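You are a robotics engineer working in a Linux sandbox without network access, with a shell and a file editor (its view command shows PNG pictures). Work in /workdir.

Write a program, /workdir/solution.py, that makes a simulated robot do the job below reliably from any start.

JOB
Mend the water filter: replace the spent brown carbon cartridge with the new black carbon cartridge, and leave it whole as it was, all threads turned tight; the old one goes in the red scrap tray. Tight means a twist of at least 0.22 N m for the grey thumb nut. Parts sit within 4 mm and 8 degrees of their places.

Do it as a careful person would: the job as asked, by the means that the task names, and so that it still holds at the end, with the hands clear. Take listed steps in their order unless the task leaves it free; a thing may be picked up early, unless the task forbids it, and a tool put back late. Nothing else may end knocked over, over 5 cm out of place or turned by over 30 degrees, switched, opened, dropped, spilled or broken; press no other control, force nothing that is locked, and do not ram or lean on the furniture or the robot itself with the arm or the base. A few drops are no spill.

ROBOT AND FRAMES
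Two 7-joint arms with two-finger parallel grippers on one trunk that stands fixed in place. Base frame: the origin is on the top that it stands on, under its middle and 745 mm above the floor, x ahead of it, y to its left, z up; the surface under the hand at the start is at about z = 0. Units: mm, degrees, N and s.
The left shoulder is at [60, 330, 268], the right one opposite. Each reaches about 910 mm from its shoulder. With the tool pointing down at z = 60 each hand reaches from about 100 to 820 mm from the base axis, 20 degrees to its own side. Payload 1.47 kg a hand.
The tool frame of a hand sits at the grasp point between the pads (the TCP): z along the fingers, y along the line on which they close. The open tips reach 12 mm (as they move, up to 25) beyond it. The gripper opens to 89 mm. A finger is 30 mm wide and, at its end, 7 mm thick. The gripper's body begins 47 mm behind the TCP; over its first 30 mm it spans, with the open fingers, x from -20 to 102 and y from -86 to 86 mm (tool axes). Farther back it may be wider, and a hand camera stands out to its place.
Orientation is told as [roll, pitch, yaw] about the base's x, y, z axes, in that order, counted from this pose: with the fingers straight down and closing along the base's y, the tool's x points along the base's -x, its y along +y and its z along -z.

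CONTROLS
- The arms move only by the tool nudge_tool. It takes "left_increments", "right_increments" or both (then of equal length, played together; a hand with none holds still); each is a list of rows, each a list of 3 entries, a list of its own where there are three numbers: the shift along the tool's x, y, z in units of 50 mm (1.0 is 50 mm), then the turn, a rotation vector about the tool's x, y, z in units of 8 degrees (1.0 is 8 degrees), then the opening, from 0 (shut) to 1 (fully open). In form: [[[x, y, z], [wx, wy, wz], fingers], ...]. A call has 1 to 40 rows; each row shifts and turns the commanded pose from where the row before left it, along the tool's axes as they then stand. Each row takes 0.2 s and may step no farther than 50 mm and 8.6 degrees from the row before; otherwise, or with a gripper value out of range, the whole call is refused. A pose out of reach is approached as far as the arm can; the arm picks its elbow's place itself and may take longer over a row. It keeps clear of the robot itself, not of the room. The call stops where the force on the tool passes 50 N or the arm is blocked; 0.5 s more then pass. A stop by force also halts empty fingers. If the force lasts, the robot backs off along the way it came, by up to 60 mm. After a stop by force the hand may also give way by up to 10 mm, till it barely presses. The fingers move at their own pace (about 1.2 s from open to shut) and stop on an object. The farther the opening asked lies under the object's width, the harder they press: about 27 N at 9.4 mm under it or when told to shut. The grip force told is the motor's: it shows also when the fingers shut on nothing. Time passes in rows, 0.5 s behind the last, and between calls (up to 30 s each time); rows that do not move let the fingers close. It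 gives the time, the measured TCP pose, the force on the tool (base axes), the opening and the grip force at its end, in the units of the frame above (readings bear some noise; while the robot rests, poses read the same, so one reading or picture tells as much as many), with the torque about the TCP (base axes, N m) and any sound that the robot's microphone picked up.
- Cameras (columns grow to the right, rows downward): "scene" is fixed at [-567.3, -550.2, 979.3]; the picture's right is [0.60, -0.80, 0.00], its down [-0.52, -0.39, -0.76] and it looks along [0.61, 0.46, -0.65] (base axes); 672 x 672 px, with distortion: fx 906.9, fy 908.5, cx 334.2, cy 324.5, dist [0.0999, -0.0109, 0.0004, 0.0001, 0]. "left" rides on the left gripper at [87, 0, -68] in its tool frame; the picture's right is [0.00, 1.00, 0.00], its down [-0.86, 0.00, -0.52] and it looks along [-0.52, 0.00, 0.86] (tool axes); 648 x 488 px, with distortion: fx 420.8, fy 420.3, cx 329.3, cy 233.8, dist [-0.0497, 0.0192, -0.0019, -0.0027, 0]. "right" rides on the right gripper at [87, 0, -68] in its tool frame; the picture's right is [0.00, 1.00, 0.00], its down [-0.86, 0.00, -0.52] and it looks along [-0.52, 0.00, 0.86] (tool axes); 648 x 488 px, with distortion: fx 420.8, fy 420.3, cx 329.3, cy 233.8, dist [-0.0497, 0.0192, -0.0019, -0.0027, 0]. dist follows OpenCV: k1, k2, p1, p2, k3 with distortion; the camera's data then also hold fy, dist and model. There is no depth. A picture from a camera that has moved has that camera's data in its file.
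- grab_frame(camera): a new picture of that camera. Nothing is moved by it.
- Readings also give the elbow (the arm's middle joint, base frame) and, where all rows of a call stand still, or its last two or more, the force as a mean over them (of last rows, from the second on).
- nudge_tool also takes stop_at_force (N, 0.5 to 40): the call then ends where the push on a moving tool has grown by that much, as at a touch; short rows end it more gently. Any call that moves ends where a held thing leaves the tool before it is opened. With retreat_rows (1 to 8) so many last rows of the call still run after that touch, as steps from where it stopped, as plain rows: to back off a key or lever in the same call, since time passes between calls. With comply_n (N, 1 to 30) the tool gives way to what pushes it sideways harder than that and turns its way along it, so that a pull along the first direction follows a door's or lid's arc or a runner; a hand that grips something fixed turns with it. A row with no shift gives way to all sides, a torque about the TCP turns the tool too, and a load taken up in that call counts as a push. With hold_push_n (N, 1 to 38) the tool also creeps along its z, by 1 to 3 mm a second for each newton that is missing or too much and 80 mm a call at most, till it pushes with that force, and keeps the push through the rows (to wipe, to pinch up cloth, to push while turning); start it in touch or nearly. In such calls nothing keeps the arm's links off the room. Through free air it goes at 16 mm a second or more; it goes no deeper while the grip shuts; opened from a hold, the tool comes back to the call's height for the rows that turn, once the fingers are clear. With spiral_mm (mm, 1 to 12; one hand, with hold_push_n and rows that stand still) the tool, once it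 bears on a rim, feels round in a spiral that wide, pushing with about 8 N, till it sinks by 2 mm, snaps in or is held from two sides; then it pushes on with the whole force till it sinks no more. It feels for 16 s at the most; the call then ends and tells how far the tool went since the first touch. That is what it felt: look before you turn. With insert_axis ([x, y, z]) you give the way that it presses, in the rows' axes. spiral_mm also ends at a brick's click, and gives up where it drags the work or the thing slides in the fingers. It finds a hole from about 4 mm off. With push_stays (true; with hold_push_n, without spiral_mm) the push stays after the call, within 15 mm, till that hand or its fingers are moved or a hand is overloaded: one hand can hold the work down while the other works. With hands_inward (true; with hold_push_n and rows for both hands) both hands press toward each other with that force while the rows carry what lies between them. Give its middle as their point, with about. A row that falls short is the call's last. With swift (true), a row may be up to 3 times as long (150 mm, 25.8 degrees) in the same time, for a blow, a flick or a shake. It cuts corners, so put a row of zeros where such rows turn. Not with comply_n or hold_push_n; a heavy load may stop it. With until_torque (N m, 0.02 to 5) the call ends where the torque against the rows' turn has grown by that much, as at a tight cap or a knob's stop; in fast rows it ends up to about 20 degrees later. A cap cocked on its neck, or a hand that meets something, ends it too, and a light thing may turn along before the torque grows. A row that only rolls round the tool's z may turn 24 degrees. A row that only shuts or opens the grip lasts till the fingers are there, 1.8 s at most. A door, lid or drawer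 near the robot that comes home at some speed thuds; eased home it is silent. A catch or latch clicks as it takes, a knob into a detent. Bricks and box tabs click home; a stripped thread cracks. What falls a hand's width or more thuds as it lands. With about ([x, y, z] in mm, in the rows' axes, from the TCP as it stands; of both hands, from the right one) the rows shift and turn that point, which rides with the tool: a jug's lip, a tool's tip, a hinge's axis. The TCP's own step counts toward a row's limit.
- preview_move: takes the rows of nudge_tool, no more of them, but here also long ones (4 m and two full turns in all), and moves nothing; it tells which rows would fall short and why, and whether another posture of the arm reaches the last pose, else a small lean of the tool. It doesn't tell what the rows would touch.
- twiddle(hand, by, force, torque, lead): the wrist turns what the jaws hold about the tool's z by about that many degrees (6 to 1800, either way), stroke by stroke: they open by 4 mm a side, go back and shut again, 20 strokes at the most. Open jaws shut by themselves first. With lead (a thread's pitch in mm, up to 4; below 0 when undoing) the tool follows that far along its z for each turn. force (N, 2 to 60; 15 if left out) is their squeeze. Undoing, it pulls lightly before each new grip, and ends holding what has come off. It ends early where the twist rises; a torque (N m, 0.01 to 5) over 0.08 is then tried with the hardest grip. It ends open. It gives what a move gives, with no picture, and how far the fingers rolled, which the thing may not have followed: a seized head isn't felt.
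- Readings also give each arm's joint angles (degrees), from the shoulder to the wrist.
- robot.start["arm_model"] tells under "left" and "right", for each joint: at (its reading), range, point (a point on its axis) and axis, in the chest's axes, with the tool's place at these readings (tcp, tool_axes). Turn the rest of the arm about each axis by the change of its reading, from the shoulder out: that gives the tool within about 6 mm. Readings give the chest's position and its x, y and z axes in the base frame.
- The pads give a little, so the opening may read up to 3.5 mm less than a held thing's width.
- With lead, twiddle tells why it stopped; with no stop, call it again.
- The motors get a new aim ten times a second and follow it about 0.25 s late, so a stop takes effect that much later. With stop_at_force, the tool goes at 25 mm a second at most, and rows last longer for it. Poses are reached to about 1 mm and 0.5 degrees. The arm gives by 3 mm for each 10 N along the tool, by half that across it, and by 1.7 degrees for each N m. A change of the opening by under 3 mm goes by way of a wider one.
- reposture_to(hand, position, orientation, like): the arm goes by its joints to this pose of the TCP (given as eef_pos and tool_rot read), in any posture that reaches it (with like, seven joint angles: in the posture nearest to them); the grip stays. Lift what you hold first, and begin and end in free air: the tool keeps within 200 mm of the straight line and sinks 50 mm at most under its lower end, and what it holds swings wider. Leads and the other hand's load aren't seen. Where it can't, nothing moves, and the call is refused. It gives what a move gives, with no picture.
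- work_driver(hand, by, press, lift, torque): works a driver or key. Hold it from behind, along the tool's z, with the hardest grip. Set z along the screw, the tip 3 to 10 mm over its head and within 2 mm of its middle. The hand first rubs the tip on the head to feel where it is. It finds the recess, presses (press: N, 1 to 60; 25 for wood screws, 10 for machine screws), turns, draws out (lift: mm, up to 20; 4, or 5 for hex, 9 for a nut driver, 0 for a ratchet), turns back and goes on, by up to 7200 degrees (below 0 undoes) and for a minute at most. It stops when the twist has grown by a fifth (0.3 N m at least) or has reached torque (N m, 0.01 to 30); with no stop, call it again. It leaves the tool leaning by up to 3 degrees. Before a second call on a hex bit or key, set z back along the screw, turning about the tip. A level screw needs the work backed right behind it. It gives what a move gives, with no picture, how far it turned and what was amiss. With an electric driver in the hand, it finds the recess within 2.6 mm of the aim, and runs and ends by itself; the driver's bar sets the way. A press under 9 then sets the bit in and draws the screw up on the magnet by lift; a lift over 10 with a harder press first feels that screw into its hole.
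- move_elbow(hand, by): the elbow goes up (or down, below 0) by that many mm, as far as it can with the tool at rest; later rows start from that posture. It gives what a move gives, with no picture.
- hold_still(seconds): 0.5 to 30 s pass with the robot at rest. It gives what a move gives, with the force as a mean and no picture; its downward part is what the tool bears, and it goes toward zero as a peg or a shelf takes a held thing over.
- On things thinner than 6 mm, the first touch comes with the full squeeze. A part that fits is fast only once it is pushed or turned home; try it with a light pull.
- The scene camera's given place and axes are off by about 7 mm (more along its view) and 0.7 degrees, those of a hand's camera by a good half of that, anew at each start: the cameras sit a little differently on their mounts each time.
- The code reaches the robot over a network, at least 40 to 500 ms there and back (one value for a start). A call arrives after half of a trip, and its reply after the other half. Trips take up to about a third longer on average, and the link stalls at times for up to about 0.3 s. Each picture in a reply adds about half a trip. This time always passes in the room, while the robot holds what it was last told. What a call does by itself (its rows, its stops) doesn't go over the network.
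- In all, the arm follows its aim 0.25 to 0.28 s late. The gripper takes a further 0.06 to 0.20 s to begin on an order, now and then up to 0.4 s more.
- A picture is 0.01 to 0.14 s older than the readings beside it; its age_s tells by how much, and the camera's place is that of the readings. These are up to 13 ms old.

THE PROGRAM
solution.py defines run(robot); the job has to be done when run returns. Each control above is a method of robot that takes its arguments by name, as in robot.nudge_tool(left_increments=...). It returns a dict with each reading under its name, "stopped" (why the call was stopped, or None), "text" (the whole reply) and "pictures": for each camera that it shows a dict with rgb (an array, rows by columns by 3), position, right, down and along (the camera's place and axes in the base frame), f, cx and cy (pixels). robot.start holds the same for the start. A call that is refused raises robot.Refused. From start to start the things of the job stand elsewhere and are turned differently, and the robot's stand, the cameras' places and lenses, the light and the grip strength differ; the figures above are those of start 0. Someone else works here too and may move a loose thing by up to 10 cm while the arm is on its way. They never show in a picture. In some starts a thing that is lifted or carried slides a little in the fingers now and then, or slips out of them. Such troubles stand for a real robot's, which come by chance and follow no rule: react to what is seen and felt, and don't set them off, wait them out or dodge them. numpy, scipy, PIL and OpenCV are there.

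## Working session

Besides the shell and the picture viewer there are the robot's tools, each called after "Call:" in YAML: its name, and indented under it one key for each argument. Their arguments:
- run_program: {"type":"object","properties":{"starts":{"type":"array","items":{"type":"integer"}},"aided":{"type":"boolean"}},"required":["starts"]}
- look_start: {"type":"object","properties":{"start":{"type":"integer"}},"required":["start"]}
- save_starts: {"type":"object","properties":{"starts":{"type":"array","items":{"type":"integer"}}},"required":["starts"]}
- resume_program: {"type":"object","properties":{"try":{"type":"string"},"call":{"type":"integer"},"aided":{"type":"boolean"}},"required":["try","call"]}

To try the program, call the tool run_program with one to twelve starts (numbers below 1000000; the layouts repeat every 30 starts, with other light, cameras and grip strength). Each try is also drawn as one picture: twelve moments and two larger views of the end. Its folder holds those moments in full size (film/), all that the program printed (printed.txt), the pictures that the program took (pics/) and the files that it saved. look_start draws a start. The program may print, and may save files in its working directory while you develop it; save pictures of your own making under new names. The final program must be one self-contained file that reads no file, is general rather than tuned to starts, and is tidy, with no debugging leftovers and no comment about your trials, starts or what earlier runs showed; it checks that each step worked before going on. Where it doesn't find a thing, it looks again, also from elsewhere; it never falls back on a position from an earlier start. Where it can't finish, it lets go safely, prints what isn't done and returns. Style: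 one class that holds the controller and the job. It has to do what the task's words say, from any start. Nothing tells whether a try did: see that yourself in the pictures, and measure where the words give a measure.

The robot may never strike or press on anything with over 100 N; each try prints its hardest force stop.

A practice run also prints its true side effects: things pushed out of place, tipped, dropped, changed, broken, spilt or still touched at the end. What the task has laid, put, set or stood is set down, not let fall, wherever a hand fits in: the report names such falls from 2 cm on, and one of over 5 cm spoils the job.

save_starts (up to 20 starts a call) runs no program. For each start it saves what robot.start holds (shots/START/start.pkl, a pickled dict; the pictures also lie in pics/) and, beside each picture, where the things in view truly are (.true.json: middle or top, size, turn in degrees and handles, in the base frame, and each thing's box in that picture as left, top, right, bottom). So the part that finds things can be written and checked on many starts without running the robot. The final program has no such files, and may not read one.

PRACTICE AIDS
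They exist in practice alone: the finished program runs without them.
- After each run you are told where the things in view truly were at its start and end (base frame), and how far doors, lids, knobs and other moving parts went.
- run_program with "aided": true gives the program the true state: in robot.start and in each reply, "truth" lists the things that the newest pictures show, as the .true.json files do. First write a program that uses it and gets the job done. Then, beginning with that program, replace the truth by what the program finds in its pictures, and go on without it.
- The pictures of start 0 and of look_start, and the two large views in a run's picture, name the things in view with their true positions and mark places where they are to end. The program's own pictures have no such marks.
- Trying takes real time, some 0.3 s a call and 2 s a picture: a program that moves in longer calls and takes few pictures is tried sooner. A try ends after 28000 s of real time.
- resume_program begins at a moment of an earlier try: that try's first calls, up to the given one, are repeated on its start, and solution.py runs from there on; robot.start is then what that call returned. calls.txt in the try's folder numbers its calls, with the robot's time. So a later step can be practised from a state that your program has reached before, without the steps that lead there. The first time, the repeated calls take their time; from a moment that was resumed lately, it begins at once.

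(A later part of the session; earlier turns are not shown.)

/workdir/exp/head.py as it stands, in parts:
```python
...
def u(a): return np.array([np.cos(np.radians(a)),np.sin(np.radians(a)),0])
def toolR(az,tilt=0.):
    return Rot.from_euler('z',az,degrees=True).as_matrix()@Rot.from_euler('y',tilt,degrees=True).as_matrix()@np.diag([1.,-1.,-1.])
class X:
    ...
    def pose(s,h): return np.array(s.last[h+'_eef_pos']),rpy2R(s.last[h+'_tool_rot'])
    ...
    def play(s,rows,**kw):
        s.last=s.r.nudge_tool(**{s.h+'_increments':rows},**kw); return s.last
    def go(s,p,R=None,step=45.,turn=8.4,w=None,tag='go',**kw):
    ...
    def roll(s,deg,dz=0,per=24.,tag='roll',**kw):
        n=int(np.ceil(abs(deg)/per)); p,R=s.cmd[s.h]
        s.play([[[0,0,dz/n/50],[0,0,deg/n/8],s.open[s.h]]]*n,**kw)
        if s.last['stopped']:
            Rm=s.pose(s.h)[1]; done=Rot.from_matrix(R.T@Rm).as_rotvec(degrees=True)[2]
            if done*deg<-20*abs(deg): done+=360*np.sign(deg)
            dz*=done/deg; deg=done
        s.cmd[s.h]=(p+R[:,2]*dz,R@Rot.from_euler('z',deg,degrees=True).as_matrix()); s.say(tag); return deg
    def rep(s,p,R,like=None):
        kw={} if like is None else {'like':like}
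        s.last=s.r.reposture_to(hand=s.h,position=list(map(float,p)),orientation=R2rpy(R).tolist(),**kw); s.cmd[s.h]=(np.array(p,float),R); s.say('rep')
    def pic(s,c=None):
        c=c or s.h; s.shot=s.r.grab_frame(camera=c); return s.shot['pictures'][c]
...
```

Call:
resume_program:
  try: "008_start1"
  call: 62
  aided: true

```text
start 1: the program ran to its end; ended at 202 s after 65 calls; force stops 0; side effects: none; picture: runs/009_start1/film.png
truly, at the start (base frame, mm): water filter base middle [216.0, -37.0, 91.0], turned -78.0 degrees; blue mineral cartridge middle [205.0, -39.0, 47.0], turned -78.0 degrees; new black carbon cartridge middle [232.0, -242.0, 19.0], turned 91.0 degrees; orange spacer disc middle [205.0, -39.0, 98.0], turned -78.0 degrees; white pleated cartridge middle [205.0, -39.0, 119.0], turned -78.0 degrees; clear filter housing middle [205.0, -39.0, 94.0], turned -78.0 degrees; grey thumb nut middle [205.0, -39.0, 163.0], turned -78.0 degrees; yellow end cap middle [205.0, -39.0, 180.0], turned -78.0 degrees; spent brown carbon cartridge middle [205.0, -39.0, 77.0], turned -78.0 degrees; water filter leaflet middle [469.0, 9.0, 133.0], turned -87.0 degrees; green tray middle [232.0, -242.0, 6.0], turned -89.0 degrees; red scrap tray middle [261.0, 190.0, 6.0], turned -90.0 degrees
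truly, at the end (base frame, mm): water filter base middle [216.0, -37.0, 91.0], turned -80.0 degrees; blue mineral cartridge middle [204.0, -39.0, 47.0], turned -80.0 degrees; new black carbon cartridge middle [232.0, -242.0, 19.0], turned 91.0 degrees; orange spacer disc middle [204.0, -39.0, 98.0], turned -80.0 degrees; white pleated cartridge middle [204.0, -39.0, 119.0], turned -80.0 degrees; clear filter housing middle [204.0, -39.0, 94.0], turned -80.0 degrees; grey thumb nut middle [204.0, -39.0, 163.0], turned -63.0 degrees; yellow end cap middle [295.0, 46.0, 8.0], turned -78.0 degrees; spent brown carbon cartridge middle [204.0, -39.0, 77.0], turned -80.0 degrees; green tray middle [232.0, -242.0, 6.0], turned -89.0 degrees; water filter leaflet middle [469.0, 9.0, 133.0], turned -87.0 degrees; red scrap tray middle [261.0, 190.0, 6.0], turned -90.0 degrees
-0.5 -1.6] [-0.   0.1  0.8] F [1.4, 0.3, 0.9] T [-0.07, 0.23, 0.23] w 36.6 27.9 q [ 16 -36  44 148  27  62 104] 
  still t=189.2/324 [205.6, -39.8, 183.3] e [ 0.9 -0.5 -1.6] [-0.2  0.2  0.5] F [-1.7, -2.2, 1.3] T [0.14, -0.37, 0.07] w 36.6 27.9 q [ 16 -36  44 148  27  63 105] 
step t=190.0/328 [205.5, -39.8, 183.3] e [ 0.8 -0.5 -1.6] [-0.2  0.   1.1] F [1.4, 0.5, 0.2] T [-0.15, 0.2, 0.25] w 36.6 27.3 q [ 15 -36  45 148  28  63 107] 
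  still t=191.2/335 [205.6, -39.8, 183.2] e [ 0.9 -0.5 -1.7] [-0.3  0.2  0.8] F [-2.6, -1.8, 2.9] T [0.08, -0.28, 0.13] w 36.6 27.9 q [ 15 -36  45 148  28  63 107] 
   truth water filter base [216.0, -37.0, 91.0] -78.0 0
   truth grey thumb nut [205.0, -39.0, 163.0] -53.0 0
step t=192.3/342 [205.5, -39.9, 183.2] e [ 0.8 -0.6 -1.7] [-0.   0.1  0.9] F [-0.9, -0.4, 0.5] T [-0.06, 0.06, 0.36] w 36.6 28.0 q [ 14 -36  45 148  28  63 110] 
  still t=193.5/349 [205.5, -39.9, 183.2] e [ 0.8 -0.6 -1.7] [-0.   0.2  0.5] F [2.2, 1.6, 0.3] T [-0.04, 0.36, 0.0] w 36.6 28.2 q [ 14 -36  45 148  28  63 110] 
step t=194.5/355 [205.4, -40.1, 183.2] e [ 0.7 -0.8 -1.7] [-0.3 -0.1  1.1] F [2.7, 2.1, 0.5] T [0.07, 0.14, 0.21] w 36.6 27.7 q [ 14 -37  46 148  28  63 112] 
  still t=195.7/361 [205.4, -40.1, 183.3] e [ 0.7 -0.8 -1.6] [-0.2 -0.2  0.9] F [1.4, -2.4, 0.5] T [-0.04, 0.13, 0.27] w 36.6 27.9 q [ 14 -37  46 148  28  63 112] 
   truth water filter base [216.0, -37.0, 91.0] -79.0 0
   truth grey thumb nut [205.0, -40.0, 163.0] -58.0 0
step t=196.7/369 [205.2, -40.1, 183.3] e [ 0.5 -0.8 -1.6] [-0.4 -0.2  1.2] F [-1.2, -3.0, 1.5] T [0.02, -0.33, 0.29] w 36.6 28.1 q [ 13 -37  46 148  29  63 115] 
  still t=197.9/376 [205.1, -40.1, 183.3] e [ 0.4 -0.8 -1.6] [-0.4 -0.2  0.8] F [0.8, 0.5, -0.2] T [0.01, 0.2, 0.1] w 36.6 27.7 q [ 13 -37  46 148  29  63 115] 
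step t=198.8/381 [204.5, -39.4, 183.4] e [-0.2 -0.1 -1.5] [-0.3  0.   1. ] F [-1.4, -1.7, 0.3] T [-0.13, 0.24, 0.39] w 36.6 27.9 q [ 13 -38  47 148  29  64 118] 
  still t=200.0/387 [204.5, -39.3, 183.4] e [-0.2 -0.  -1.5] [-0.3  0.   0.8] F [-2.1, -2.2, 0.9] T [0.05, -0.19, 0.19] w 36.6 27.7 q [ 12 -38  47 148  29  64 118] 
   truth water filter base [216.0, -37.0, 91.0] -80.0 0
   truth grey thumb nut [204.0, -39.0, 163.0] -63.0 0
grip t=201.4/394 [205.6, -39.4, 183.5] e [ 0.9 -0.1 -1.4] [ 0.1 -0.2  0.2] F [-0.4, -0.3, 0.3] T [-0.02, -0.01, 0.0] w 47.9 0.0 q [ 13 -38  47 148  30  63 118] 
   truth water filter base [216.0, -37.0, 91.0] -80.0 0
   truth grey thumb nut [204.0, -39.0, 163.0] -63.0 0
```

```bash
cd /workdir; cat $(ls -d runs/*|tail -1)/printed.txt | tr -s ' ' | sed 's/, /,/g; s/ e \[[^]]*\] \[[^]]*\]//' | cut -c1-210 | grep -v '^grip' | head -70
```

```text
go t=103.1/2 [206.2,-38.8,215.9] F [0.2,0.1,-0.5] T [0.0,0.0,0.01] w 37.3 28.1 q [ 65 -28 -2 145 -1 62 -124] 
 fix t=103.9/3 [204.7,-39.5,215.7] F [0.8,-0.2,-0.4] T [-0.01,0.0,0.0] w 37.3 27.9 q [ 65 -28 -2 146 -1 62 -124] 
 fix t=104.7/5 [205.1,-38.5,216.7] F [0.4,-0.3,0.0] T [0.0,0.0,-0.02] w 37.3 28.0 q [ 65 -28 -2 145 -1 63 -124] 
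 truth water filter base [216.0,-37.0,91.0] -78.0 0
 truth grey thumb nut [205.0,-38.0,195.0] -41.0 0
touch t=106.9/13 [205.2,-39.4,192.4] F [0.3,-0.8,-0.1] T [-0.09,-0.04,-0.08] w 37.3 28.0 q [ 65 -26 -1 148 -1 58 -124] stopped in row 1 (right hand): the force on the tool changed by as much as was asked; the c
 truth water filter base [216.0,-37.0,91.0] -78.0 0
 truth grey thumb nut [205.0,-39.0,171.0] -41.0 0
roll t=110.1/30 [205.4,-39.6,191.5] F [2.7,-4.7,1.3] T [-0.03,-0.01,0.02] w 36.8 27.7 q [ 12 -39 46 147 30 66 124] 
total 273.7
try t=111.0/34 [205.4,-39.5,191.5] F [2.8,-2.6,-2.8] T [-0.01,-0.11,-0.01] w 36.8 28.4 q [ 12 -39 47 147 30 66 124] 
 truth water filter base [216.0,-37.0,91.0] -78.0 0
 truth grey thumb nut [205.0,-39.0,170.0] 47.0 0
go t=112.0/40 [205.3,-39.5,191.5] F [1.1,-4.3,2.1] T [-0.04,-0.13,0.04] w 36.8 27.9 q [ 12 -39 47 147 30 66 124] 
roll t=116.7/48 [204.6,-37.6,191.2] F [-0.5,-0.1,-0.1] T [-0.04,-0.01,0.0] w 48.0 0.1 q [ 65 -26 -1 148 -1 58 -124] 
roll t=121.2/65 [205.2,-39.8,190.3] F [1.8,-2.4,1.0] T [0.01,-0.01,0.0] w 37.7 27.7 q [ 12 -39 47 147 30 65 124] 
total 547.8
try t=122.0/69 [205.2,-39.7,190.3] F [2.5,-1.5,0.4] T [-0.04,-0.03,0.01] w 37.7 27.8 q [ 12 -39 47 147 30 65 124] 
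 truth water filter base [216.0,-37.0,91.0] -78.0 0
 truth grey thumb nut [205.0,-39.0,169.0] 133.0 0
go t=123.0/75 [205.2,-39.7,190.3] F [1.3,-3.7,4.1] T [-0.04,-0.02,0.04] w 37.7 28.6 q [ 12 -39 47 147 30 65 124] 
roll t=127.7/81 [205.3,-38.5,189.7] F [0.0,-0.1,-0.4] T [-0.02,-0.04,0.02] w 47.5 0.0 q [ 65 -26 -1 148 0 58 -124] 
roll t=132.2/100 [205.1,-39.2,189.0] F [1.1,-3.8,1.9] T [0.0,-0.02,0.03] w 37.8 27.7 q [ 12 -39 47 147 30 65 124] 
total 822.0
roll t=136.9/107 [204.9,-37.3,188.1] F [1.1,-0.4,-0.3] T [-0.03,0.02,0.01] w 47.7 0.0 q [ 64 -26 0 148 0 57 -124] 
roll t=141.3/126 [205.5,-39.4,187.4] F [-1.6,-3.2,2.7] T [-0.01,-0.05,0.05] w 37.7 28.1 q [ 12 -39 47 147 30 65 124] 
total 1095.6
roll t=145.6/131 [204.3,-39.0,187.9] F [-0.6,0.1,-0.8] T [0.04,0.01,-0.02] w 48.1 0.1 q [ 64 -26 0 149 0 57 -124] 
roll t=150.1/149 [205.6,-40.1,186.9] F [1.8,-5.9,4.1] T [-0.07,-0.02,0.05] w 38.1 28.3 q [ 11 -39 48 147 30 65 124] 
total 1369.1
roll t=154.8/156 [204.4,-39.0,186.4] F [0.2,0.0,-0.4] T [0.03,-0.01,0.01] w 48.0 0.1 q [ 64 -26 -1 149 0 57 -124] 
roll t=159.3/177 [205.3,-39.9,185.3] F [-0.1,-4.4,2.6] T [-0.15,0.16,0.02] w 37.4 27.9 q [ 11 -38 47 147 30 65 124] 
total 1643.6
roll t=164.4/187 [204.4,-38.3,185.2] F [-0.4,0.7,-0.9] T [-0.02,0.01,0.0] w 47.5 0.0 q [ 64 -26 0 149 0 57 -124] 
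roll t=168.6/211 [205.5,-39.7,184.7] F [0.5,-5.5,4.3] T [0.02,0.05,0.04] w 37.1 28.2 q [ 11 -38 48 147 30 65 124] 
total 1917.6
roll t=173.1/219 [204.7,-38.3,183.3] F [0.9,0.5,-0.1] T [0.01,0.0,-0.03] w 48.1 0.1 q [ 64 -25 0 149 0 56 -124] 
 truth water filter base [216.0,-37.0,91.0] -78.0 0
 truth grey thumb nut [205.0,-39.0,164.0] -159.0 0
slow t=182.6/283 [205.5,-39.7,183.4] F [-2.4,-4.1,2.0] T [0.1,-0.23,0.04] w 36.6 27.4 q [ 17 -35 43 148 26 62 98] stopped in row 37 (right hand): the torque grew by the amount asked; the commanded pose is now t
total 2161.5997904862634
 truth water filter base [216.0,-37.0,91.0] -78.0 0
 truth grey thumb nut [205.0,-39.0,163.0] -43.0 0
step t=183.6/292 [205.4,-39.7,183.4] F [1.7,1.0,-0.9] T [-0.08,0.18,0.04] w 36.6 27.9 q [ 17 -35 43 148 26 62 100] 
 still t=184.8/298 [205.5,-39.6,183.4] F [-2.4,-3.3,2.9] T [0.02,-0.17,0.14] w 36.6 28.2 q [ 17 -35 43 148 26 62 100] 
step t=185.7/303 [205.4,-39.7,183.4] F [1.2,1.3,-0.3] T [0.01,0.08,0.11] w 36.6 27.7 q [ 16 -36 44 148 27 62 102] 
 still t=186.9/309 [205.5,-39.6,183.3] F [-2.7,-2.5,1.9] T [0.04,-0.14,0.13] w 36.6 27.8 q [ 16 -35 44 148 27 62 102] 
 truth water filter base [216.0,-37.0,91.0] -78.0 0
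 truth grey thumb nut [205.0,-39.0,163.0] -48.0 0
step t=187.9/317 [205.5,-39.8,183.3] F [1.4,0.3,0.9] T [-0.07,0.23,0.23] w 36.6 27.9 q [ 16 -36 44 148 27 62 104] 
 still t=189.2/324 [205.6,-39.8,183.3] F [-1.7,-2.2,1.3] T [0.14,-0.37,0.07] w 36.6 27.9 q [ 16 -36 44 148 27 63 105] 
step t=190.0/328 [205.5,-39.8,183.3] F [1.4,0.5,0.2] T [-0.15,0.2,0.25] w 36.6 27.3 q [ 15 -36 45 148 28 63 107] 
 still t=191.2/335 [205.6,-39.8,183.2] F [-2.6,-1.8,2.9] T [0.08,-0.28,0.13] w 36.6 27.9 q [ 15 -36 45 148 28 63 107] 
 truth water filter base [216.0,-37.0,91.0] -78.0 0
 truth grey thumb nut [205.0,-39.0,163.0] -53.0 0
step t=192.3/342 [205.5,-39.9,183.2] F [-0.9,-0.4,0.5] T [-0.06,0.06,0.36] w 36.6 28.0 q [ 14 -36 45 148 28 63 110] 
 still t=193.5/349 [205.5,-39.9,183.2] F [2.2,1.6,0.3] T [-0.04,0.36,0.0] w 36.6 28.2 q [ 14 -36 45 148 28 63 110] 
step t=194.5/355 [205.4,-40.1,183.2] F [2.7,2.1,0.5] T [0.07,0.14,0.21] w 36.6 27.7 q [ 14 -37 46 148 28 63 112] 
 still t=195.7/361 [205.4,-40.1,183.3] F [1.4,-2.4,0.5] T [-0.04,0.13,0.27] w 36.6 27.9 q [ 14 -37 46 148 28 63 112] 
 truth water filter base [216.0,-37.0,91.0] -79.0 0
 truth grey thumb nut [205.0,-40.0,163.0] -58.0 0
step t=196.7/369 [205.2,-40.1,183.3] F [-1.2,-3.0,1.5] T [0.02,-0.33,0.29] w 36.6 28.1 q [ 13 -37 46 148 29 63 115] 
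 still t=197.9/376 [205.1,-40.1,183.3] F [0.8,0.5,-0.2] T [0.01,0.2,0.1] w 36.6 27.7 q [ 13 -37 46 148 29 63 115] 
step t=198.8/381 [204.5,-39.4,183.4] F [-1.4,-1.7,0.3] T [-0.13,0.24,0.39] w 36.6 27.9 q [ 13 -38 47 148 29 64 118] 
 still t=200.0/387 [204.5,-39.3,183.4] F [-2.1,-2.2,0.9] T [0.05,-0.19,0.19] w 36.6 27.7 q [ 12 -38 47 148 29 64 118] 
 truth water filter base [216.0,-37.0,91.0] -80.0 0
 truth grey thumb nut [204.0,-39.0,163.0] -63.0 0
 truth water filter base [216.0,-37.0,91.0] -80.0 0
 truth grey thumb nut [204.0,-39.0,163.0] -63.0 0
```

```bash
cd /workdir; cat > exp/e7.py <<'EOF'
def run(robot):
    x=X(robot); data=[]
    def shot(tag):
        p=x.pic(); data.append(dict(tag=tag,pic=p,truth=x.shot.get('truth'),read={k:v for k,v in x.last.items() if k.startswith('right')}))
    def truth(name):
        for d in data[::-1]:
            for t in d['truth']:
                if t['name']==name: return np.array(t['centre'])
    rows={h+'_increments':[[[0,0,-(430-x.pose(h)[0][2])/150],[0,0,0],1.]]*3 for h in ('left','right')}
    x.last=robot.nudge_tool(**rows)
    x.h='left'; x.rep([330,600,420],toolR(-45),like=[-45,-20,0,110,0,90,-90]); x.h='right'
    first=True
    for cam,az in [((400,-300),100),((240,-200),140),((240,100),170)]:
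        p=np.array([*cam,420.])-u(az)*39.5
        if first: x.rep(p,toolR(az,-31),like=[5,-20,0,110,0,90,-95]); first=False
        else: x.go(p,toolR(az,-31))
        shot('survey')
    F=truth('yellow end cap')*[1,1,0]
    a0=np.degrees(np.arctan2(F[1]+330,F[0]-60))
    x.go(F+Z*300+u(a0)*20,toolR(a0+70,-10)); shot('cal')
    x.go(F+Z*240,toolR(a0+70)); x.roll(-45); shot('cal')
    for k in range(3): x.roll(75); shot('cal')
    x.roll(-60)
    x.go(F+Z*250,toolR(a0-50,35)); shot('cal')
    pickle.dump(data,open('data.pkl','wb'))
EOF
cat exp/head.py exp/e7.py > solution.py
```

```text
(no output)
```

Call:
run_program:
  starts: [0,2,3,5,6,11,13,14,17,24,25,26]
  aided: true

```text
start 0: the program ran to its end; ended at 21 s after 22 calls; force stops 0; side effects: none; picture: runs/010_start0/film.png
truly, at the start (base frame, mm): water filter base middle [157.0, -12.0, 91.0], turned -108.0 degrees; blue mineral cartridge middle [146.0, -8.0, 47.0], turned -108.0 degrees; new black carbon cartridge middle [103.0, -221.0, 15.0], turned -158.0 degrees; orange spacer disc middle [146.0, -8.0, 98.0], turned -108.0 degrees; white pleated cartridge middle [146.0, -8.0, 119.0], turned -108.0 degrees; clear filter housing middle [146.0, -8.0, 94.0], turned -108.0 degrees; grey thumb nut middle [146.0, -8.0, 163.0], turned -108.0 degrees; yellow end cap middle [146.0, -8.0, 180.0], turned -108.0 degrees; spent brown carbon cartridge middle [146.0, -8.0, 77.0], turned -108.0 degrees; purifier scrap top [261.0, 190.0, 4.0], turned -90.0 degrees; water filter leaflet middle [478.0, 9.0, 133.0], turned -99.0 degrees; red scrap tray middle [261.0, 190.0, 6.0], turned -90.0 degrees; green tray middle [247.0, -269.0, 6.0], turned -96.0 degrees
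truly, at the end (base frame, mm): water filter base middle [157.0, -12.0, 91.0], turned -108.0 degrees; blue mineral cartridge middle [146.0, -8.0, 47.0], turned -108.0 degrees; new black carbon cartridge middle [103.0, -221.0, 15.0], turned -158.0 degrees; orange spacer disc middle [146.0, -8.0, 98.0], turned -108.0 degrees; white pleated cartridge middle [146.0, -8.0, 119.0], turned -108.0 degrees; clear filter housing middle [146.0, -8.0, 94.0], turned -108.0 degrees; grey thumb nut middle [146.0, -8.0, 163.0], turned -108.0 degrees; yellow end cap middle [146.0, -8.0, 180.0], turned -108.0 degrees; spent brown carbon cartridge middle [146.0, -8.0, 77.0], turned -108.0 degrees; purifier scrap top [261.0, 190.0, 4.0], turned -90.0 degrees; red scrap tray middle [261.0, 190.0, 6.0], turned -90.0 degrees; water filter leaflet middle [478.0, 9.0, 133.0], turned -99.0 degrees; green tray middle [247.0, -269.0, 6.0], turned -96.0 degrees
rep t=3.8/5 [329.4, 600.0, 420.2] e [-0.6  0.   0.2] [-0.3 -0.   0.1] F [1.1, 0.4, -0.1] T [-0.02, 0.03, -0.03] w 89.0 0.0 q [-38 -16  -6 102  -1  94 -89] 
rep t=5.8/7 [407.0, -339.2, 420.1] e [ 0.1 -0.3  0.1] [-0.   0.1  0.2] F [-0.2, 0.2, 0.2] T [-0.03, -0.02, 0.01] w 89.0 0.1 q [   4  -15  -21  104   23  104 -112] 
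go t=7.4/12 [269.3, -225.4, 419.5] e [-1.  -0.  -0.5] [-0.2 -0.4 -0.1] F [0.5, 0.9, 0.6] T [-0.01, -0.01, 0.01] w 89.0 0.1 q [  16  -30   -9  115   20  115 -126] 
go t=9.8/16 [277.9, 93.8, 418.7] e [-1.   0.7 -1.3] [ 0.1 -0.1 -0.2] F [-0.6, -0.5, 0.6] T [-0.01, 0.02, 0.0] w 89.0 0.0 q [  36   14   15   72   25  109 -113] 
go t=11.4/20 [151.5, 11.7, 298.9] e [ 0.3  0.4 -1.1] [0.1 0.  0. ] F [-0.1, -0.8, -0.1] T [0.04, 0.0, 0.01] w 89.0 0.0 q [ 38 -30  24 131  23  77 -91] 
go t=12.5/25 [145.3, -8.2, 239.7] e [-0.7 -0.2 -0.3] [ 0.   0.2 -0.2] F [0.3, 0.3, 0.0] T [-0.03, 0.0, 0.0] w 89.0 0.0 q [ 38 -32  31 140  18  69 -86] 
roll t=13.5/26 [144.9, -7.8, 239.9] e [-1.1  0.2 -0.1] [0.2 0.1 0.3] F [-0.6, 0.9, 0.0] T [-0.01, 0.02, 0.01] w 89.0 0.0 q [  49  -30   23  141   12   68 -126] 
roll t=14.9/30 [145.3, -8.3, 239.9] e [-0.7 -0.3 -0.1] [ 0.1  0.  -0.1] F [-0.1, -0.9, 0.2] T [-0.02, 0.04, 0.03] w 89.0 0.1 q [ 32 -35  36 140  21  70 -59] 
roll t=16.3/34 [145.6, -8.2, 240.1] e [-0.4 -0.2  0.1] [-0.  -0.1 -0.1] F [-0.8, -0.2, 0.0] T [0.03, 0.01, -0.01] w 89.0 0.0 q [ 15 -44  48 139  32  76   6] 
roll t=17.8/38 [145.5, -8.4, 239.9] e [-0.5 -0.4 -0.1] [ 0.2 -0.  -0.1] F [0.1, 0.4, 0.1] T [-0.01, 0.0, 0.01] w 89.0 0.0 q [  0 -59  54 137  44  87  69] 
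roll t=19.1/43 [145.6, -8.3, 239.5] e [-0.4 -0.3 -0.5] [ 0.  -0.1  0.3] F [-0.1, 0.8, -0.2] T [-0.02, -0.04, -0.01] w 89.0 0.0 q [ 12 -47  50 139  35  78  18] 
go t=20.7/45 [145.5, -8.2, 250.0] e [-0.5 -0.2  0. ] [-0.   0.   0.1] F [0.8, 0.2, -0.3] T [-0.02, 0.02, 0.0] w 89.0 0.1 q [ -2  -9  59 119  25  97  26]

start 2: the program ran to its end; ended at 30 s after 22 calls; force stops 0; side effects: none; picture: runs/010_start2/film.png
truly, at the start (base frame, mm): water filter base middle [191.0, -83.0, 91.0], turned -70.0 degrees; blue mineral cartridge middle [180.0, -87.0, 47.0], turned -70.0 degrees; new black carbon cartridge middle [284.0, -329.0, 19.0], turned 143.0 degrees; orange spacer disc middle [180.0, -87.0, 98.0], turned -70.0 degrees; white pleated cartridge middle [180.0, -87.0, 119.0], turned -70.0 degrees; clear filter housing middle [180.0, -87.0, 94.0], turned -70.0 degrees; grey thumb nut middle [180.0, -87.0, 163.0], turned -70.0 degrees; yellow end cap middle [180.0, -87.0, 180.0], turned -70.0 degrees; spent brown carbon cartridge middle [180.0, -87.0, 77.0], turned -70.0 degrees; purifier scrap top [265.0, 188.0, 4.0], turned -92.0 degrees; water filter leaflet middle [478.0, -5.0, 133.0], turned -94.0 degrees; green tray middle [250.0, -311.0, 6.0], turned -77.0 degrees
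truly, at the end (base frame, mm): water filter base middle [191.0, -83.0, 91.0], turned -70.0 degrees; blue mineral cartridge middle [180.0, -87.0, 47.0], turned -70.0 degrees; new black carbon cartridge middle [284.0, -329.0, 19.0], turned 143.0 degrees; orange spacer disc middle [180.0, -87.0, 98.0], turned -70.0 degrees; white pleated cartridge middle [180.0, -87.0, 119.0], turned -70.0 degrees; clear filter housing middle [180.0, -87.0, 94.0], turned -70.0 degrees; grey thumb nut middle [180.0, -87.0, 163.0], turned -70.0 degrees; yellow end cap middle [180.0, -87.0, 180.0], turned -70.0 degrees; spent brown carbon cartridge middle [180.0, -87.0, 77.0], turned -70.0 degrees; purifier scrap top [265.0, 188.0, 4.0], turned -92.0 degrees; green tray middle [250.0, -311.0, 6.0], turned -77.0 degrees; water filter leaflet middle [478.0, -5.0, 133.0], turned -94.0 degrees; red scrap tray middle [265.0, 188.0, 6.0], turned -92.0 degrees
rep t=3.5/5 [328.5, 601.1, 419.8] e [-1.5  1.1 -0.2] [ 0.  -0.1  0.4] F [-0.2, 0.7, -0.6] T [-0.03, -0.03, -0.01] w 89.0 0.1 q [-38 -16  -6 102  -2  94 -88] 
rep t=6.1/8 [407.0, -338.7, 419.9] e [ 0.1  0.2 -0.1] [-0.   0.1  0.1] F [-0.4, 0.2, 0.4] T [0.04, 0.0, -0.01] w 88.8 0.1 q [   3  -16  -20  104   23  104 -112] 
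go t=8.6/15 [269.1, -226.9, 420.6] e [-1.2 -1.5  0.6] [ 0.  -0.3  0.3] F [0.1, 0.1, -0.6] T [-0.01, -0.02, -0.01] w 88.8 0.1 q [  15  -30   -9  114   20  115 -127] 
go t=11.6/19 [277.5, 92.3, 421.6] e [-1.4 -0.8  1.6] [-0.1 -0.3  0.1] F [-0.2, -0.4, -0.2] T [-0.06, -0.01, 0.01] w 88.8 0.0 q [  36   14   16   71   24  109 -113] 
go t=14.7/26 [189.0, -68.6, 298.9] e [ 0.1  0.5 -1.1] [ 0.   0.1 -0.1] F [0.3, 0.3, -0.8] T [0.0, -0.02, 0.01] w 88.8 0.0 q [ 32 -42  17 140  22  82 -92] 
go t=16.7/30 [180.0, -87.2, 240.8] e [ 0.  -0.2  0.8] [ 0.1 -0.1 -0.1] F [1.1, -1.0, 0.3] T [0.01, 0.0, 0.02] w 88.8 0.0 q [ 32 -47  25 149  19  75 -89] 
roll t=18.1/33 [179.1, -86.6, 240.2] e [-0.9  0.4  0.2] [0.2 0.1 0.1] F [-0.4, -0.3, -0.4] T [0.03, -0.01, -0.01] w 88.8 0.0 q [  43  -44   17  150   12   73 -127] 
roll t=21.1/38 [179.4, -87.5, 239.3] e [-0.6 -0.5 -0.7] [-0.1 -0.2  0.1] F [-0.5, -0.1, -0.1] T [0.0, 0.02, 0.02] w 88.8 0.0 q [ 24 -49  31 149  23  77 -64] 
roll t=23.5/43 [180.0, -86.7, 239.9] e [ 0.   0.3 -0.1] [ 0.2  0.  -0.3] F [-0.2, -0.1, -0.2] T [-0.03, 0.0, 0.0] w 88.8 0.0 q [  6 -60  42 147  36  86  -2] 
roll t=25.8/50 [179.7, -87.5, 240.0] e [-0.3 -0.5  0. ] [-0.3 -0.1 -0.1] F [-0.6, -1.0, 0.4] T [0.02, -0.01, -0.04] w 88.8 0.0 q [-11 -75  47 145  46  99  61] 
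roll t=27.9/54 [179.4, -87.0, 239.6] e [-0.6  0.  -0.4] [-0.1  0.1  0.1] F [-0.8, -0.6, -0.4] T [-0.03, 0.0, -0.01] w 88.8 0.0 q [  2 -63  44 147  38  88  11] 
go t=29.7/56 [179.6, -87.1, 250.6] e [-0.4 -0.1  0.6] [ 0.3 -0.1  0.2] F [-0.8, -0.7, -0.7] T [0.02, -0.03, 0.02] w 88.8 0.0 q [-13 -28  51 129  30 104  12]

start 3: the program ran to its end; ended at 34 s after 22 calls; force stops 0; side effects: none; picture: runs/010_start3/film.png
truly, at the start (base frame, mm): water filter base middle [190.0, 53.0, 91.0], turned -108.0 degrees; blue mineral cartridge middle [179.0, 56.0, 47.0], turned -108.0 degrees; new black carbon cartridge middle [98.0, -97.0, 15.0], turned -18.0 degrees; orange spacer disc middle [179.0, 56.0, 98.0], turned -108.0 degrees; white pleated cartridge middle [179.0, 56.0, 119.0], turned -108.0 degrees; clear filter housing middle [179.0, 56.0, 94.0], turned -108.0 degrees; grey thumb nut middle [179.0, 56.0, 163.0], turned -108.0 degrees; yellow end cap middle [179.0, 56.0, 180.0], turned -108.0 degrees; spent brown carbon cartridge middle [179.0, 56.0, 77.0], turned -108.0 degrees; water filter leaflet middle [474.0, 107.0, 133.0], turned -99.0 degrees
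truly, at the end (base frame, mm): water filter base middle [190.0, 53.0, 91.0], turned -108.0 degrees; blue mineral cartridge middle [179.0, 56.0, 47.0], turned -108.0 degrees; new black carbon cartridge middle [98.0, -97.0, 15.0], turned -18.0 degrees; orange spacer disc middle [179.0, 56.0, 98.0], turned -108.0 degrees; white pleated cartridge middle [179.0, 56.0, 119.0], turned -108.0 degrees; clear filter housing middle [179.0, 56.0, 94.0], turned -108.0 degrees; grey thumb nut middle [179.0, 56.0, 163.0], turned -108.0 degrees; yellow end cap middle [179.0, 56.0, 180.0], turned -108.0 degrees; spent brown carbon cartridge middle [179.0, 56.0, 77.0], turned -108.0 degrees; red scrap tray middle [261.0, 240.0, 6.0], turned -90.0 degrees; water filter leaflet middle [474.0, 107.0, 133.0], turned -99.0 degrees; green tray middle [261.0, -218.0, 6.0], turned -96.0 degrees
rep t=7.1/8 [330.0, 599.9, 420.0] e [ 0.  -0.1  0. ] [-0.2  0.1 -0.1] F [0.2, -0.1, -0.2] T [-0.02, 0.0, -0.03] w 88.8 0.0 q [-38 -16  -6 102  -2  94 -89] 
rep t=9.6/12 [407.7, -337.8, 420.2] e [0.8 1.1 0.2] [-0.1 -0.3  0.1] F [0.5, 0.0, 0.6] T [-0.04, -0.01, 0.0] w 88.6 0.1 q [   4  -16  -20  104   23  104 -112] 
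go t=12.8/17 [270.1, -225.8, 419.9] e [-0.2 -0.4 -0.1] [ 0.1 -0.1 -0.1] F [0.2, -1.5, 0.2] T [0.01, -0.01, 0.04] w 88.6 0.1 q [  16  -30   -9  114   20  115 -126] 
go t=15.8/23 [278.5, 92.9, 420.6] e [-0.4 -0.2  0.6] [-0.  -0.1 -0.1] F [0.1, -0.6, -0.3] T [-0.02, -0.01, 0.0] w 88.6 0.0 q [  36   14   15   71   25  109 -113] 
go t=18.3/28 [186.5, 75.1, 300.1] e [ 1.6 -0.   0.1] [-0.  -0.2  0.1] F [0.2, 0.6, 1.5] T [-0.04, -0.03, 0.02] w 88.6 0.1 q [ 42 -14  24 119  16  72 -83] 
go t=20.2/33 [180.5, 55.9, 240.0] e [ 1.5 -0.1  0. ] [-0.2  0.1 -0.1] F [0.4, -0.2, 0.1] T [0.0, -0.02, 0.03] w 88.6 0.0 q [ 42 -15  28 128   8  65 -77] 
roll t=21.5/34 [180.3, 55.9, 239.9] e [ 1.3 -0.1 -0.1] [-0.1 -0.   0.2] F [-1.0, -0.6, 0.2] T [-0.03, 0.0, 0.0] w 88.6 0.2 q [  47  -14   24  128    6   65 -120] 
roll t=23.6/37 [179.3, 55.4, 239.6] e [ 0.3 -0.6 -0.4] [-0.1  0.2 -0.2] F [-0.3, -0.1, -0.6] T [-0.02, 0.01, -0.02] w 88.6 0.2 q [ 38 -15  32 128   9  65 -47] 
roll t=25.9/42 [178.9, 55.9, 239.9] e [-0.1 -0.1 -0.1] [-0.2  0.1 -0.1] F [0.4, -1.0, -0.2] T [0.0, 0.01, -0.03] w 88.6 0.1 q [ 26 -18  43 128  13  66  24] 
roll t=28.1/46 [179.4, 55.7, 240.1] e [ 0.4 -0.3  0.1] [-0.1 -0.  -0.5] F [0.7, 0.2, 0.7] T [-0.04, 0.0, 0.0] w 88.6 0.1 q [ 13 -23  54 128  20  68  94] 
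roll t=30.2/50 [179.7, 55.6, 239.2] e [ 0.7 -0.4 -0.8] [ 0.  -0.1 -0.1] F [-0.4, 0.4, -0.3] T [0.02, 0.02, 0.02] w 88.6 0.1 q [ 25 -18  44 128  14  66  38] 
go t=32.9/54 [178.6, 55.6, 250.0] e [-0.4 -0.4  0. ] [ 0.2 -0.1  0. ] F [-0.2, -0.3, 0.4] T [0.01, 0.0, -0.04] w 88.6 0.2 q [ 22  10  41 105  16  94  39]

start 5: the program ran to its end; ended at 31 s after 22 calls; force stops 0; side effects: none; picture: runs/010_start5/film.png
truly, at the start (base frame, mm): water filter base middle [170.0, 11.0, 91.0], turned -157.0 degrees; blue mineral cartridge middle [166.0, 22.0, 47.0], turned -157.0 degrees; new black carbon cartridge middle [283.0, -292.0, 19.0], turned -30.0 degrees; orange spacer disc middle [166.0, 22.0, 98.0], turned -157.0 degrees; white pleated cartridge middle [166.0, 22.0, 119.0], turned -157.0 degrees; clear filter housing middle [166.0, 22.0, 94.0], turned -157.0 degrees; grey thumb nut middle [166.0, 22.0, 163.0], turned -157.0 degrees; yellow end cap middle [166.0, 22.0, 180.0], turned -157.0 degrees; spent brown carbon cartridge middle [166.0, 22.0, 77.0], turned -157.0 degrees; purifier scrap top [274.0, 239.0, 4.0], turned -101.0 degrees; water filter leaflet middle [495.0, 50.0, 133.0], turned -90.0 degrees; red scrap tray middle [274.0, 239.0, 6.0], turned -101.0 degrees; green tray middle [252.0, -262.0, 6.0], turned -88.0 degrees
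truly, at the end (base frame, mm): water filter base middle [170.0, 11.0, 91.0], turned -157.0 degrees; blue mineral cartridge middle [166.0, 22.0, 47.0], turned -157.0 degrees; new black carbon cartridge middle [283.0, -292.0, 19.0], turned -30.0 degrees; orange spacer disc middle [166.0, 22.0, 98.0], turned -157.0 degrees; white pleated cartridge middle [166.0, 22.0, 119.0], turned -157.0 degrees; clear filter housing middle [166.0, 22.0, 94.0], turned -157.0 degrees; grey thumb nut middle [166.0, 22.0, 163.0], turned -157.0 degrees; yellow end cap middle [166.0, 22.0, 180.0], turned -157.0 degrees; spent brown carbon cartridge middle [166.0, 22.0, 77.0], turned -157.0 degrees; purifier scrap top [274.0, 239.0, 4.0], turned -101.0 degrees; red scrap tray middle [274.0, 239.0, 6.0], turned -101.0 degrees; water filter leaflet middle [495.0, 50.0, 133.0], turned -90.0 degrees; green tray middle [252.0, -262.0, 6.0], turned -88.0 degrees
rep t=4.4/5 [329.6, 600.5, 419.7] e [-0.4  0.5 -0.3] [ 0.   0.1 -0.1] F [0.0, 1.2, 0.2] T [-0.02, 0.0, -0.01] w 88.8 0.1 q [-39 -16  -5 102  -2  94 -89] 
rep t=6.6/7 [406.8, -339.3, 420.4] e [-0.1 -0.4  0.4] [0.1 0.  0. ] F [0.1, 0.2, 0.8] T [-0.02, 0.01, -0.01] w 88.7 0.0 q [   4  -16  -21  104   23  104 -112] 
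go t=9.1/11 [268.5, -225.5, 419.3] e [-1.8 -0.1 -0.7] [ 0.1 -0.1 -0.1] F [1.2, -0.1, 0.0] T [-0.03, 0.0, -0.03] w 88.7 0.1 q [  16  -30   -9  115   20  115 -126] 
go t=12.9/17 [277.3, 92.6, 420.5] e [-1.6 -0.5  0.5] [-0.  -0.2 -0.3] F [-0.2, -0.6, 1.0] T [0.0, 0.02, 0.0] w 88.7 0.1 q [  36   14   15   72   25  109 -113] 
go t=16.1/22 [171.0, 40.4, 301.7] e [-0.8 -0.8  1.7] [0.2 0.2 0.1] F [0.4, -0.5, 0.0] T [0.01, 0.03, 0.01] w 88.7 0.1 q [ 40 -22  23 126  20  74 -87] 
go t=17.9/25 [165.6, 21.2, 241.8] e [-0.4 -0.8  1.8] [ 0.1  0.  -0.1] F [-0.2, 0.2, -0.3] T [-0.01, -0.02, 0.01] w 88.7 0.1 q [ 40 -24  30 135  13  67 -81] 
roll t=19.2/27 [165.8, 21.1, 241.1] e [-0.2 -0.9  1.1] [0.2 0.  0.3] F [0.6, 0.4, -0.3] T [-0.02, 0.0, 0.03] w 88.7 0.1 q [  48  -22   22  135    9   66 -123] 
roll t=21.5/31 [166.3, 21.9, 240.6] e [ 0.3 -0.1  0.6] [ 0.   0.  -0.3] F [0.5, 0.3, 0.0] T [0.01, 0.0, 0.04] w 88.7 0.1 q [ 34 -25  35 135  15  67 -53] 
roll t=23.9/35 [165.9, 22.7, 240.8] e [-0.1  0.7  0.8] [-0.1  0.  -0. ] F [0.5, -0.9, 0.0] T [-0.01, -0.03, 0.05] w 88.7 0.0 q [ 18 -31  47 134  24  70  14] 
roll t=26.1/40 [165.2, 22.2, 240.3] e [-0.8  0.2  0.3] [-0.1 -0.  -0.4] F [0.2, 0.6, 0.5] T [-0.01, -0.01, -0.03] w 88.7 0.1 q [  2 -44  57 132  36  78  79] 
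roll t=28.2/43 [165.9, 22.6, 239.9] e [-0.1  0.6 -0.1] [-0.   0.1  0.5] F [-0.3, -0.4, 0.4] T [0.0, 0.03, -0.01] w 88.7 0.1 q [ 14 -33  50 134  26  71  26] 
go t=30.3/45 [166.7, 22.5, 250.0] e [0.7 0.5 0. ] [-0.2  0.2  0.1] F [-0.1, 0.9, -1.1] T [-0.05, 0.08, 0.03] w 88.7 0.0 q [  7   3  54 112  18  94  35]

start 6: the program ran to its end; ended at 27 s after 22 calls; force stops 0; side effects: none; picture: runs/010_start6/film.png
truly, at the start (base frame, mm): water filter base middle [239.0, -119.0, 91.0], turned -106.0 degrees; blue mineral cartridge middle [228.0, -116.0, 47.0], turned -106.0 degrees; new black carbon cartridge middle [205.0, -312.0, 19.0], turned 147.0 degrees; orange spacer disc middle [228.0, -116.0, 98.0], turned -106.0 degrees; clear filter housing middle [228.0, -116.0, 94.0], turned -106.0 degrees; grey thumb nut middle [228.0, -116.0, 163.0], turned -106.0 degrees; yellow end cap middle [228.0, -116.0, 180.0], turned -106.0 degrees; spent brown carbon cartridge middle [228.0, -116.0, 77.0], turned -106.0 degrees; purifier scrap top [265.0, 148.0, 4.0], turned -103.0 degrees; water filter leaflet middle [495.0, -86.0, 133.0], turned -99.0 degrees; green tray middle [238.0, -302.0, 6.0], turned -89.0 degrees
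truly, at the end (base frame, mm): water filter base middle [239.0, -119.0, 91.0], turned -106.0 degrees; blue mineral cartridge middle [228.0, -116.0, 47.0], turned -106.0 degrees; new black carbon cartridge middle [205.0, -312.0, 19.0], turned 147.0 degrees; orange spacer disc middle [228.0, -116.0, 98.0], turned -106.0 degrees; clear filter housing middle [228.0, -116.0, 94.0], turned -106.0 degrees; grey thumb nut middle [228.0, -116.0, 163.0], turned -106.0 degrees; yellow end cap middle [228.0, -116.0, 180.0], turned -106.0 degrees; spent brown carbon cartridge middle [228.0, -116.0, 77.0], turned -106.0 degrees; purifier scrap top [265.0, 148.0, 4.0], turned -103.0 degrees; green tray middle [238.0, -302.0, 6.0], turned -89.0 degrees; water filter leaflet middle [495.0, -86.0, 133.0], turned -99.0 degrees; red scrap tray middle [265.0, 148.0, 6.0], turned -103.0 degrees
rep t=3.6/4 [329.5, 600.1, 419.9] e [-0.5  0.1 -0.1] [-0.3 -0.1 -0. ] F [-1.3, 0.0, 0.0] T [0.02, 0.01, -0.01] w 89.0 0.0 q [-39 -16  -5 102  -1  94 -89] 
rep t=9.6/10 [406.9, -338.9, 420.3] e [ 0.  -0.   0.3] [-0.2 -0.1  0. ] F [0.0, -0.3, -0.4] T [0.0, -0.01, -0.02] w 88.6 0.0 q [   2  -16  -19  104   23  104 -113] 
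go t=11.6/16 [269.4, -226.4, 419.6] e [-0.9 -1.  -0.4] [ 0.1 -0.1  0.1] F [-0.2, -0.4, 1.2] T [0.0, -0.03, 0.01] w 88.6 0.1 q [  14  -30   -8  114   20  115 -127] 
go t=14.0/20 [278.7, 93.0, 419.7] e [-0.2 -0.1 -0.3] [-0.2 -0.2 -0.1] F [-0.2, -0.3, 0.5] T [-0.05, 0.01, 0.03] w 88.6 0.0 q [  35   14   17   71   24  109 -113] 
go t=16.3/24 [240.0, -101.2, 299.9] e [-0.3 -0.9 -0.1] [-0.1  0.2 -0. ] F [0.2, -0.1, 0.2] T [0.02, 0.02, 0.0] w 88.6 0.0 q [ 25 -41  14 140  19  81 -90] 
go t=17.5/28 [227.7, -116.3, 239.7] e [-0.3 -0.3 -0.3] [ 0.2 -0.3 -0.1] F [0.8, 0.0, -0.5] T [-0.02, 0.02, 0.02] w 88.6 0.1 q [ 26 -45  21 150  15  73 -85] 
roll t=18.6/30 [228.2, -116.1, 239.3] e [ 0.2 -0.1 -0.7] [-0.  -0.1  0.2] F [-0.3, -0.4, 0.2] T [-0.01, -0.01, 0.01] w 88.6 0.1 q [  37  -42   12  150    9   72 -124] 
roll t=20.2/34 [227.9, -116.4, 239.2] e [-0.1 -0.4 -0.8] [-0.2 -0.  -0.4] F [1.5, -0.4, -0.2] T [-0.03, -0.01, -0.03] w 88.6 0.0 q [ 18 -47  27 149  20  75 -60] 
roll t=21.8/38 [227.6, -115.9, 239.9] e [-0.4  0.1 -0.1] [-0.2  0.  -0.4] F [0.0, 0.5, 0.3] T [0.03, -0.01, 0.0] w 88.6 0.1 q [ -1 -56  39 148  32  82   3] 
roll t=23.4/42 [227.6, -116.1, 239.7] e [-0.4 -0.1 -0.3] [-0.1  0.1 -0.2] F [-0.4, 0.7, 0.7] T [0.01, 0.02, 0.0] w 88.6 0.0 q [-18 -70  46 146  43  94  64] 
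roll t=24.8/45 [227.8, -116.3, 239.1] e [-0.2 -0.3 -0.9] [-0.1  0.2 -0.1] F [-0.3, 0.2, 0.2] T [0.01, 0.01, 0.02] w 88.6 0.0 q [ -4 -58  41 147  34  85  15] 
go t=26.4/47 [228.2, -116.7, 249.6] e [ 0.2 -0.7 -0.4] [-0.1 -0.  -0. ] F [0.3, -0.5, 0.2] T [0.0, -0.03, 0.01] w 88.6 0.1 q [-15 -23  44 130  27 102  17]

start 11: the program ran to its end; ended at 30 s after 22 calls; force stops 0; side effects: none; picture: runs/010_start11/film.png
truly, at the start (base frame, mm): water filter base middle [141.0, -124.0, 91.0], turned -79.0 degrees; blue mineral cartridge middle [130.0, -126.0, 47.0], turned -79.0 degrees; new black carbon cartridge middle [201.0, -285.0, 19.0], turned -86.0 degrees; orange spacer disc middle [130.0, -126.0, 98.0], turned -79.0 degrees; clear filter housing middle [130.0, -126.0, 94.0], turned -79.0 degrees; grey thumb nut middle [130.0, -126.0, 163.0], turned -79.0 degrees; yellow end cap middle [130.0, -126.0, 180.0], turned -79.0 degrees; spent brown carbon cartridge middle [130.0, -126.0, 77.0], turned -79.0 degrees; purifier scrap top [264.0, 150.0, 4.0], turned -93.0 degrees; water filter leaflet middle [492.0, -18.0, 133.0], turned -91.0 degrees; red scrap tray middle [264.0, 150.0, 6.0], turned -93.0 degrees; green tray middle [234.0, -310.0, 6.0], turned -92.0 degrees
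truly, at the end (base frame, mm): water filter base middle [141.0, -124.0, 91.0], turned -79.0 degrees; blue mineral cartridge middle [130.0, -126.0, 47.0], turned -79.0 degrees; new black carbon cartridge middle [201.0, -285.0, 19.0], turned -86.0 degrees; orange spacer disc middle [130.0, -126.0, 98.0], turned -79.0 degrees; white pleated cartridge middle [130.0, -126.0, 119.0], turned -79.0 degrees; clear filter housing middle [130.0, -126.0, 94.0], turned -79.0 degrees; grey thumb nut middle [130.0, -126.0, 163.0], turned -79.0 degrees; yellow end cap middle [130.0, -126.0, 180.0], turned -79.0 degrees; spent brown carbon cartridge middle [130.0, -126.0, 77.0], turned -79.0 degrees; purifier scrap top [264.0, 150.0, 4.0], turned -93.0 degrees; green tray middle [234.0, -310.0, 6.0], turned -92.0 degrees; red scrap tray middle [264.0, 150.0, 6.0], turned -93.0 degrees; water filter leaflet middle [492.0, -18.0, 133.0], turned -91.0 degrees
rep t=4.5/4 [330.3, 599.5, 420.0] e [ 0.3 -0.5  0. ] [ 0.2 -0.1 -0.1] F [0.7, -0.4, -0.1] T [0.02, -0.01, 0.0] w 89.0 0.0 q [-38 -16  -5 102  -2  94 -88] 
rep t=10.5/10 [407.0, -338.8, 420.0] e [0.1 0.1 0. ] [0.1 0.  0. ] F [-0.1, 0.0, 0.0] T [-0.02, 0.02, 0.03] w 88.8 0.0 q [   4  -16  -21  104   23  104 -112] 
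go t=12.6/15 [270.2, -226.4, 420.7] e [-0.1 -1.   0.7] [-0.1 -0.2 -0.2] F [0.4, 0.0, 0.7] T [0.03, 0.03, 0.01] w 88.8 0.1 q [  16  -30  -10  114   20  115 -126] 
go t=15.2/20 [277.6, 94.2, 418.0] e [-1.3  1.1 -2. ] [-0.2  0.1 -0.1] F [0.5, 0.6, 0.0] T [0.04, -0.02, 0.03] w 88.8 0.1 q [  37   14   15   72   25  109 -113] 
go t=17.8/23 [135.3, -107.2, 299.4] e [-1.2 -0.1 -0.6] [-0.  -0.  -0.1] F [-0.3, 0.3, 0.1] T [0.0, -0.07, 0.04] w 88.8 0.0 q [ 34 -55  17 145  24  90 -98] 
go t=19.3/27 [128.2, -125.2, 240.9] e [-1.8  0.8  0.9] [ 0.  -0.3  0. ] F [0.0, 0.0, 0.7] T [-0.03, -0.04, 0.02] w 88.8 0.1 q [ 35 -62  25 155  22  85 -95] 
roll t=20.4/28 [129.7, -125.9, 240.3] e [-0.3  0.1  0.3] [0.2 0.1 0.3] F [-1.6, 1.1, -0.5] T [0.02, 0.01, -0.02] w 88.8 0.0 q [  48  -58   16  156   14   81 -132] 
roll t=22.2/33 [129.2, -125.2, 239.7] e [-0.8  0.8 -0.3] [ 0.1  0.  -0.4] F [-0.4, -0.2, -0.2] T [-0.01, 0.01, 0.02] w 88.8 0.0 q [ 26 -66  30 155  28  88 -72] 
roll t=24.1/36 [130.0, -125.8, 239.3] e [ 0.   0.2 -0.7] [ 0.2 -0.1 -0.2] F [-1.1, -1.0, 0.2] T [0.05, 0.01, 0.01] w 88.8 0.0 q [  6 -79  38 153  39 100 -13] 
roll t=26.0/41 [129.9, -126.4, 239.7] e [-0.1 -0.4 -0.3] [ 0.1 -0.5 -0.4] F [0.1, -0.1, 0.1] T [-0.01, 0.03, 0.01] w 88.8 0.0 q [-13 -95  40 150  46 116  47] 
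roll t=27.6/44 [129.3, -125.6, 238.5] e [-0.7  0.4 -1.5] [-0.   0.3  0.2] F [-0.3, 0.6, 1.2] T [0.01, 0.01, 0.0] w 88.8 0.1 q [  2 -82  40 152  40 104  -2] 
go t=29.3/46 [130.2, -124.6, 250.5] e [0.2 1.4 0.5] [ 0.1 -0.2  0. ] F [-0.2, -0.6, -0.5] T [0.03, -0.03, -0.02] w 88.8 0.1 q [-14 -46  50 136  33 114  -3]

start 13: the program ran to its end; ended at 29 s after 22 calls; force stops 0; side effects: none; picture: runs/010_start13/film.png
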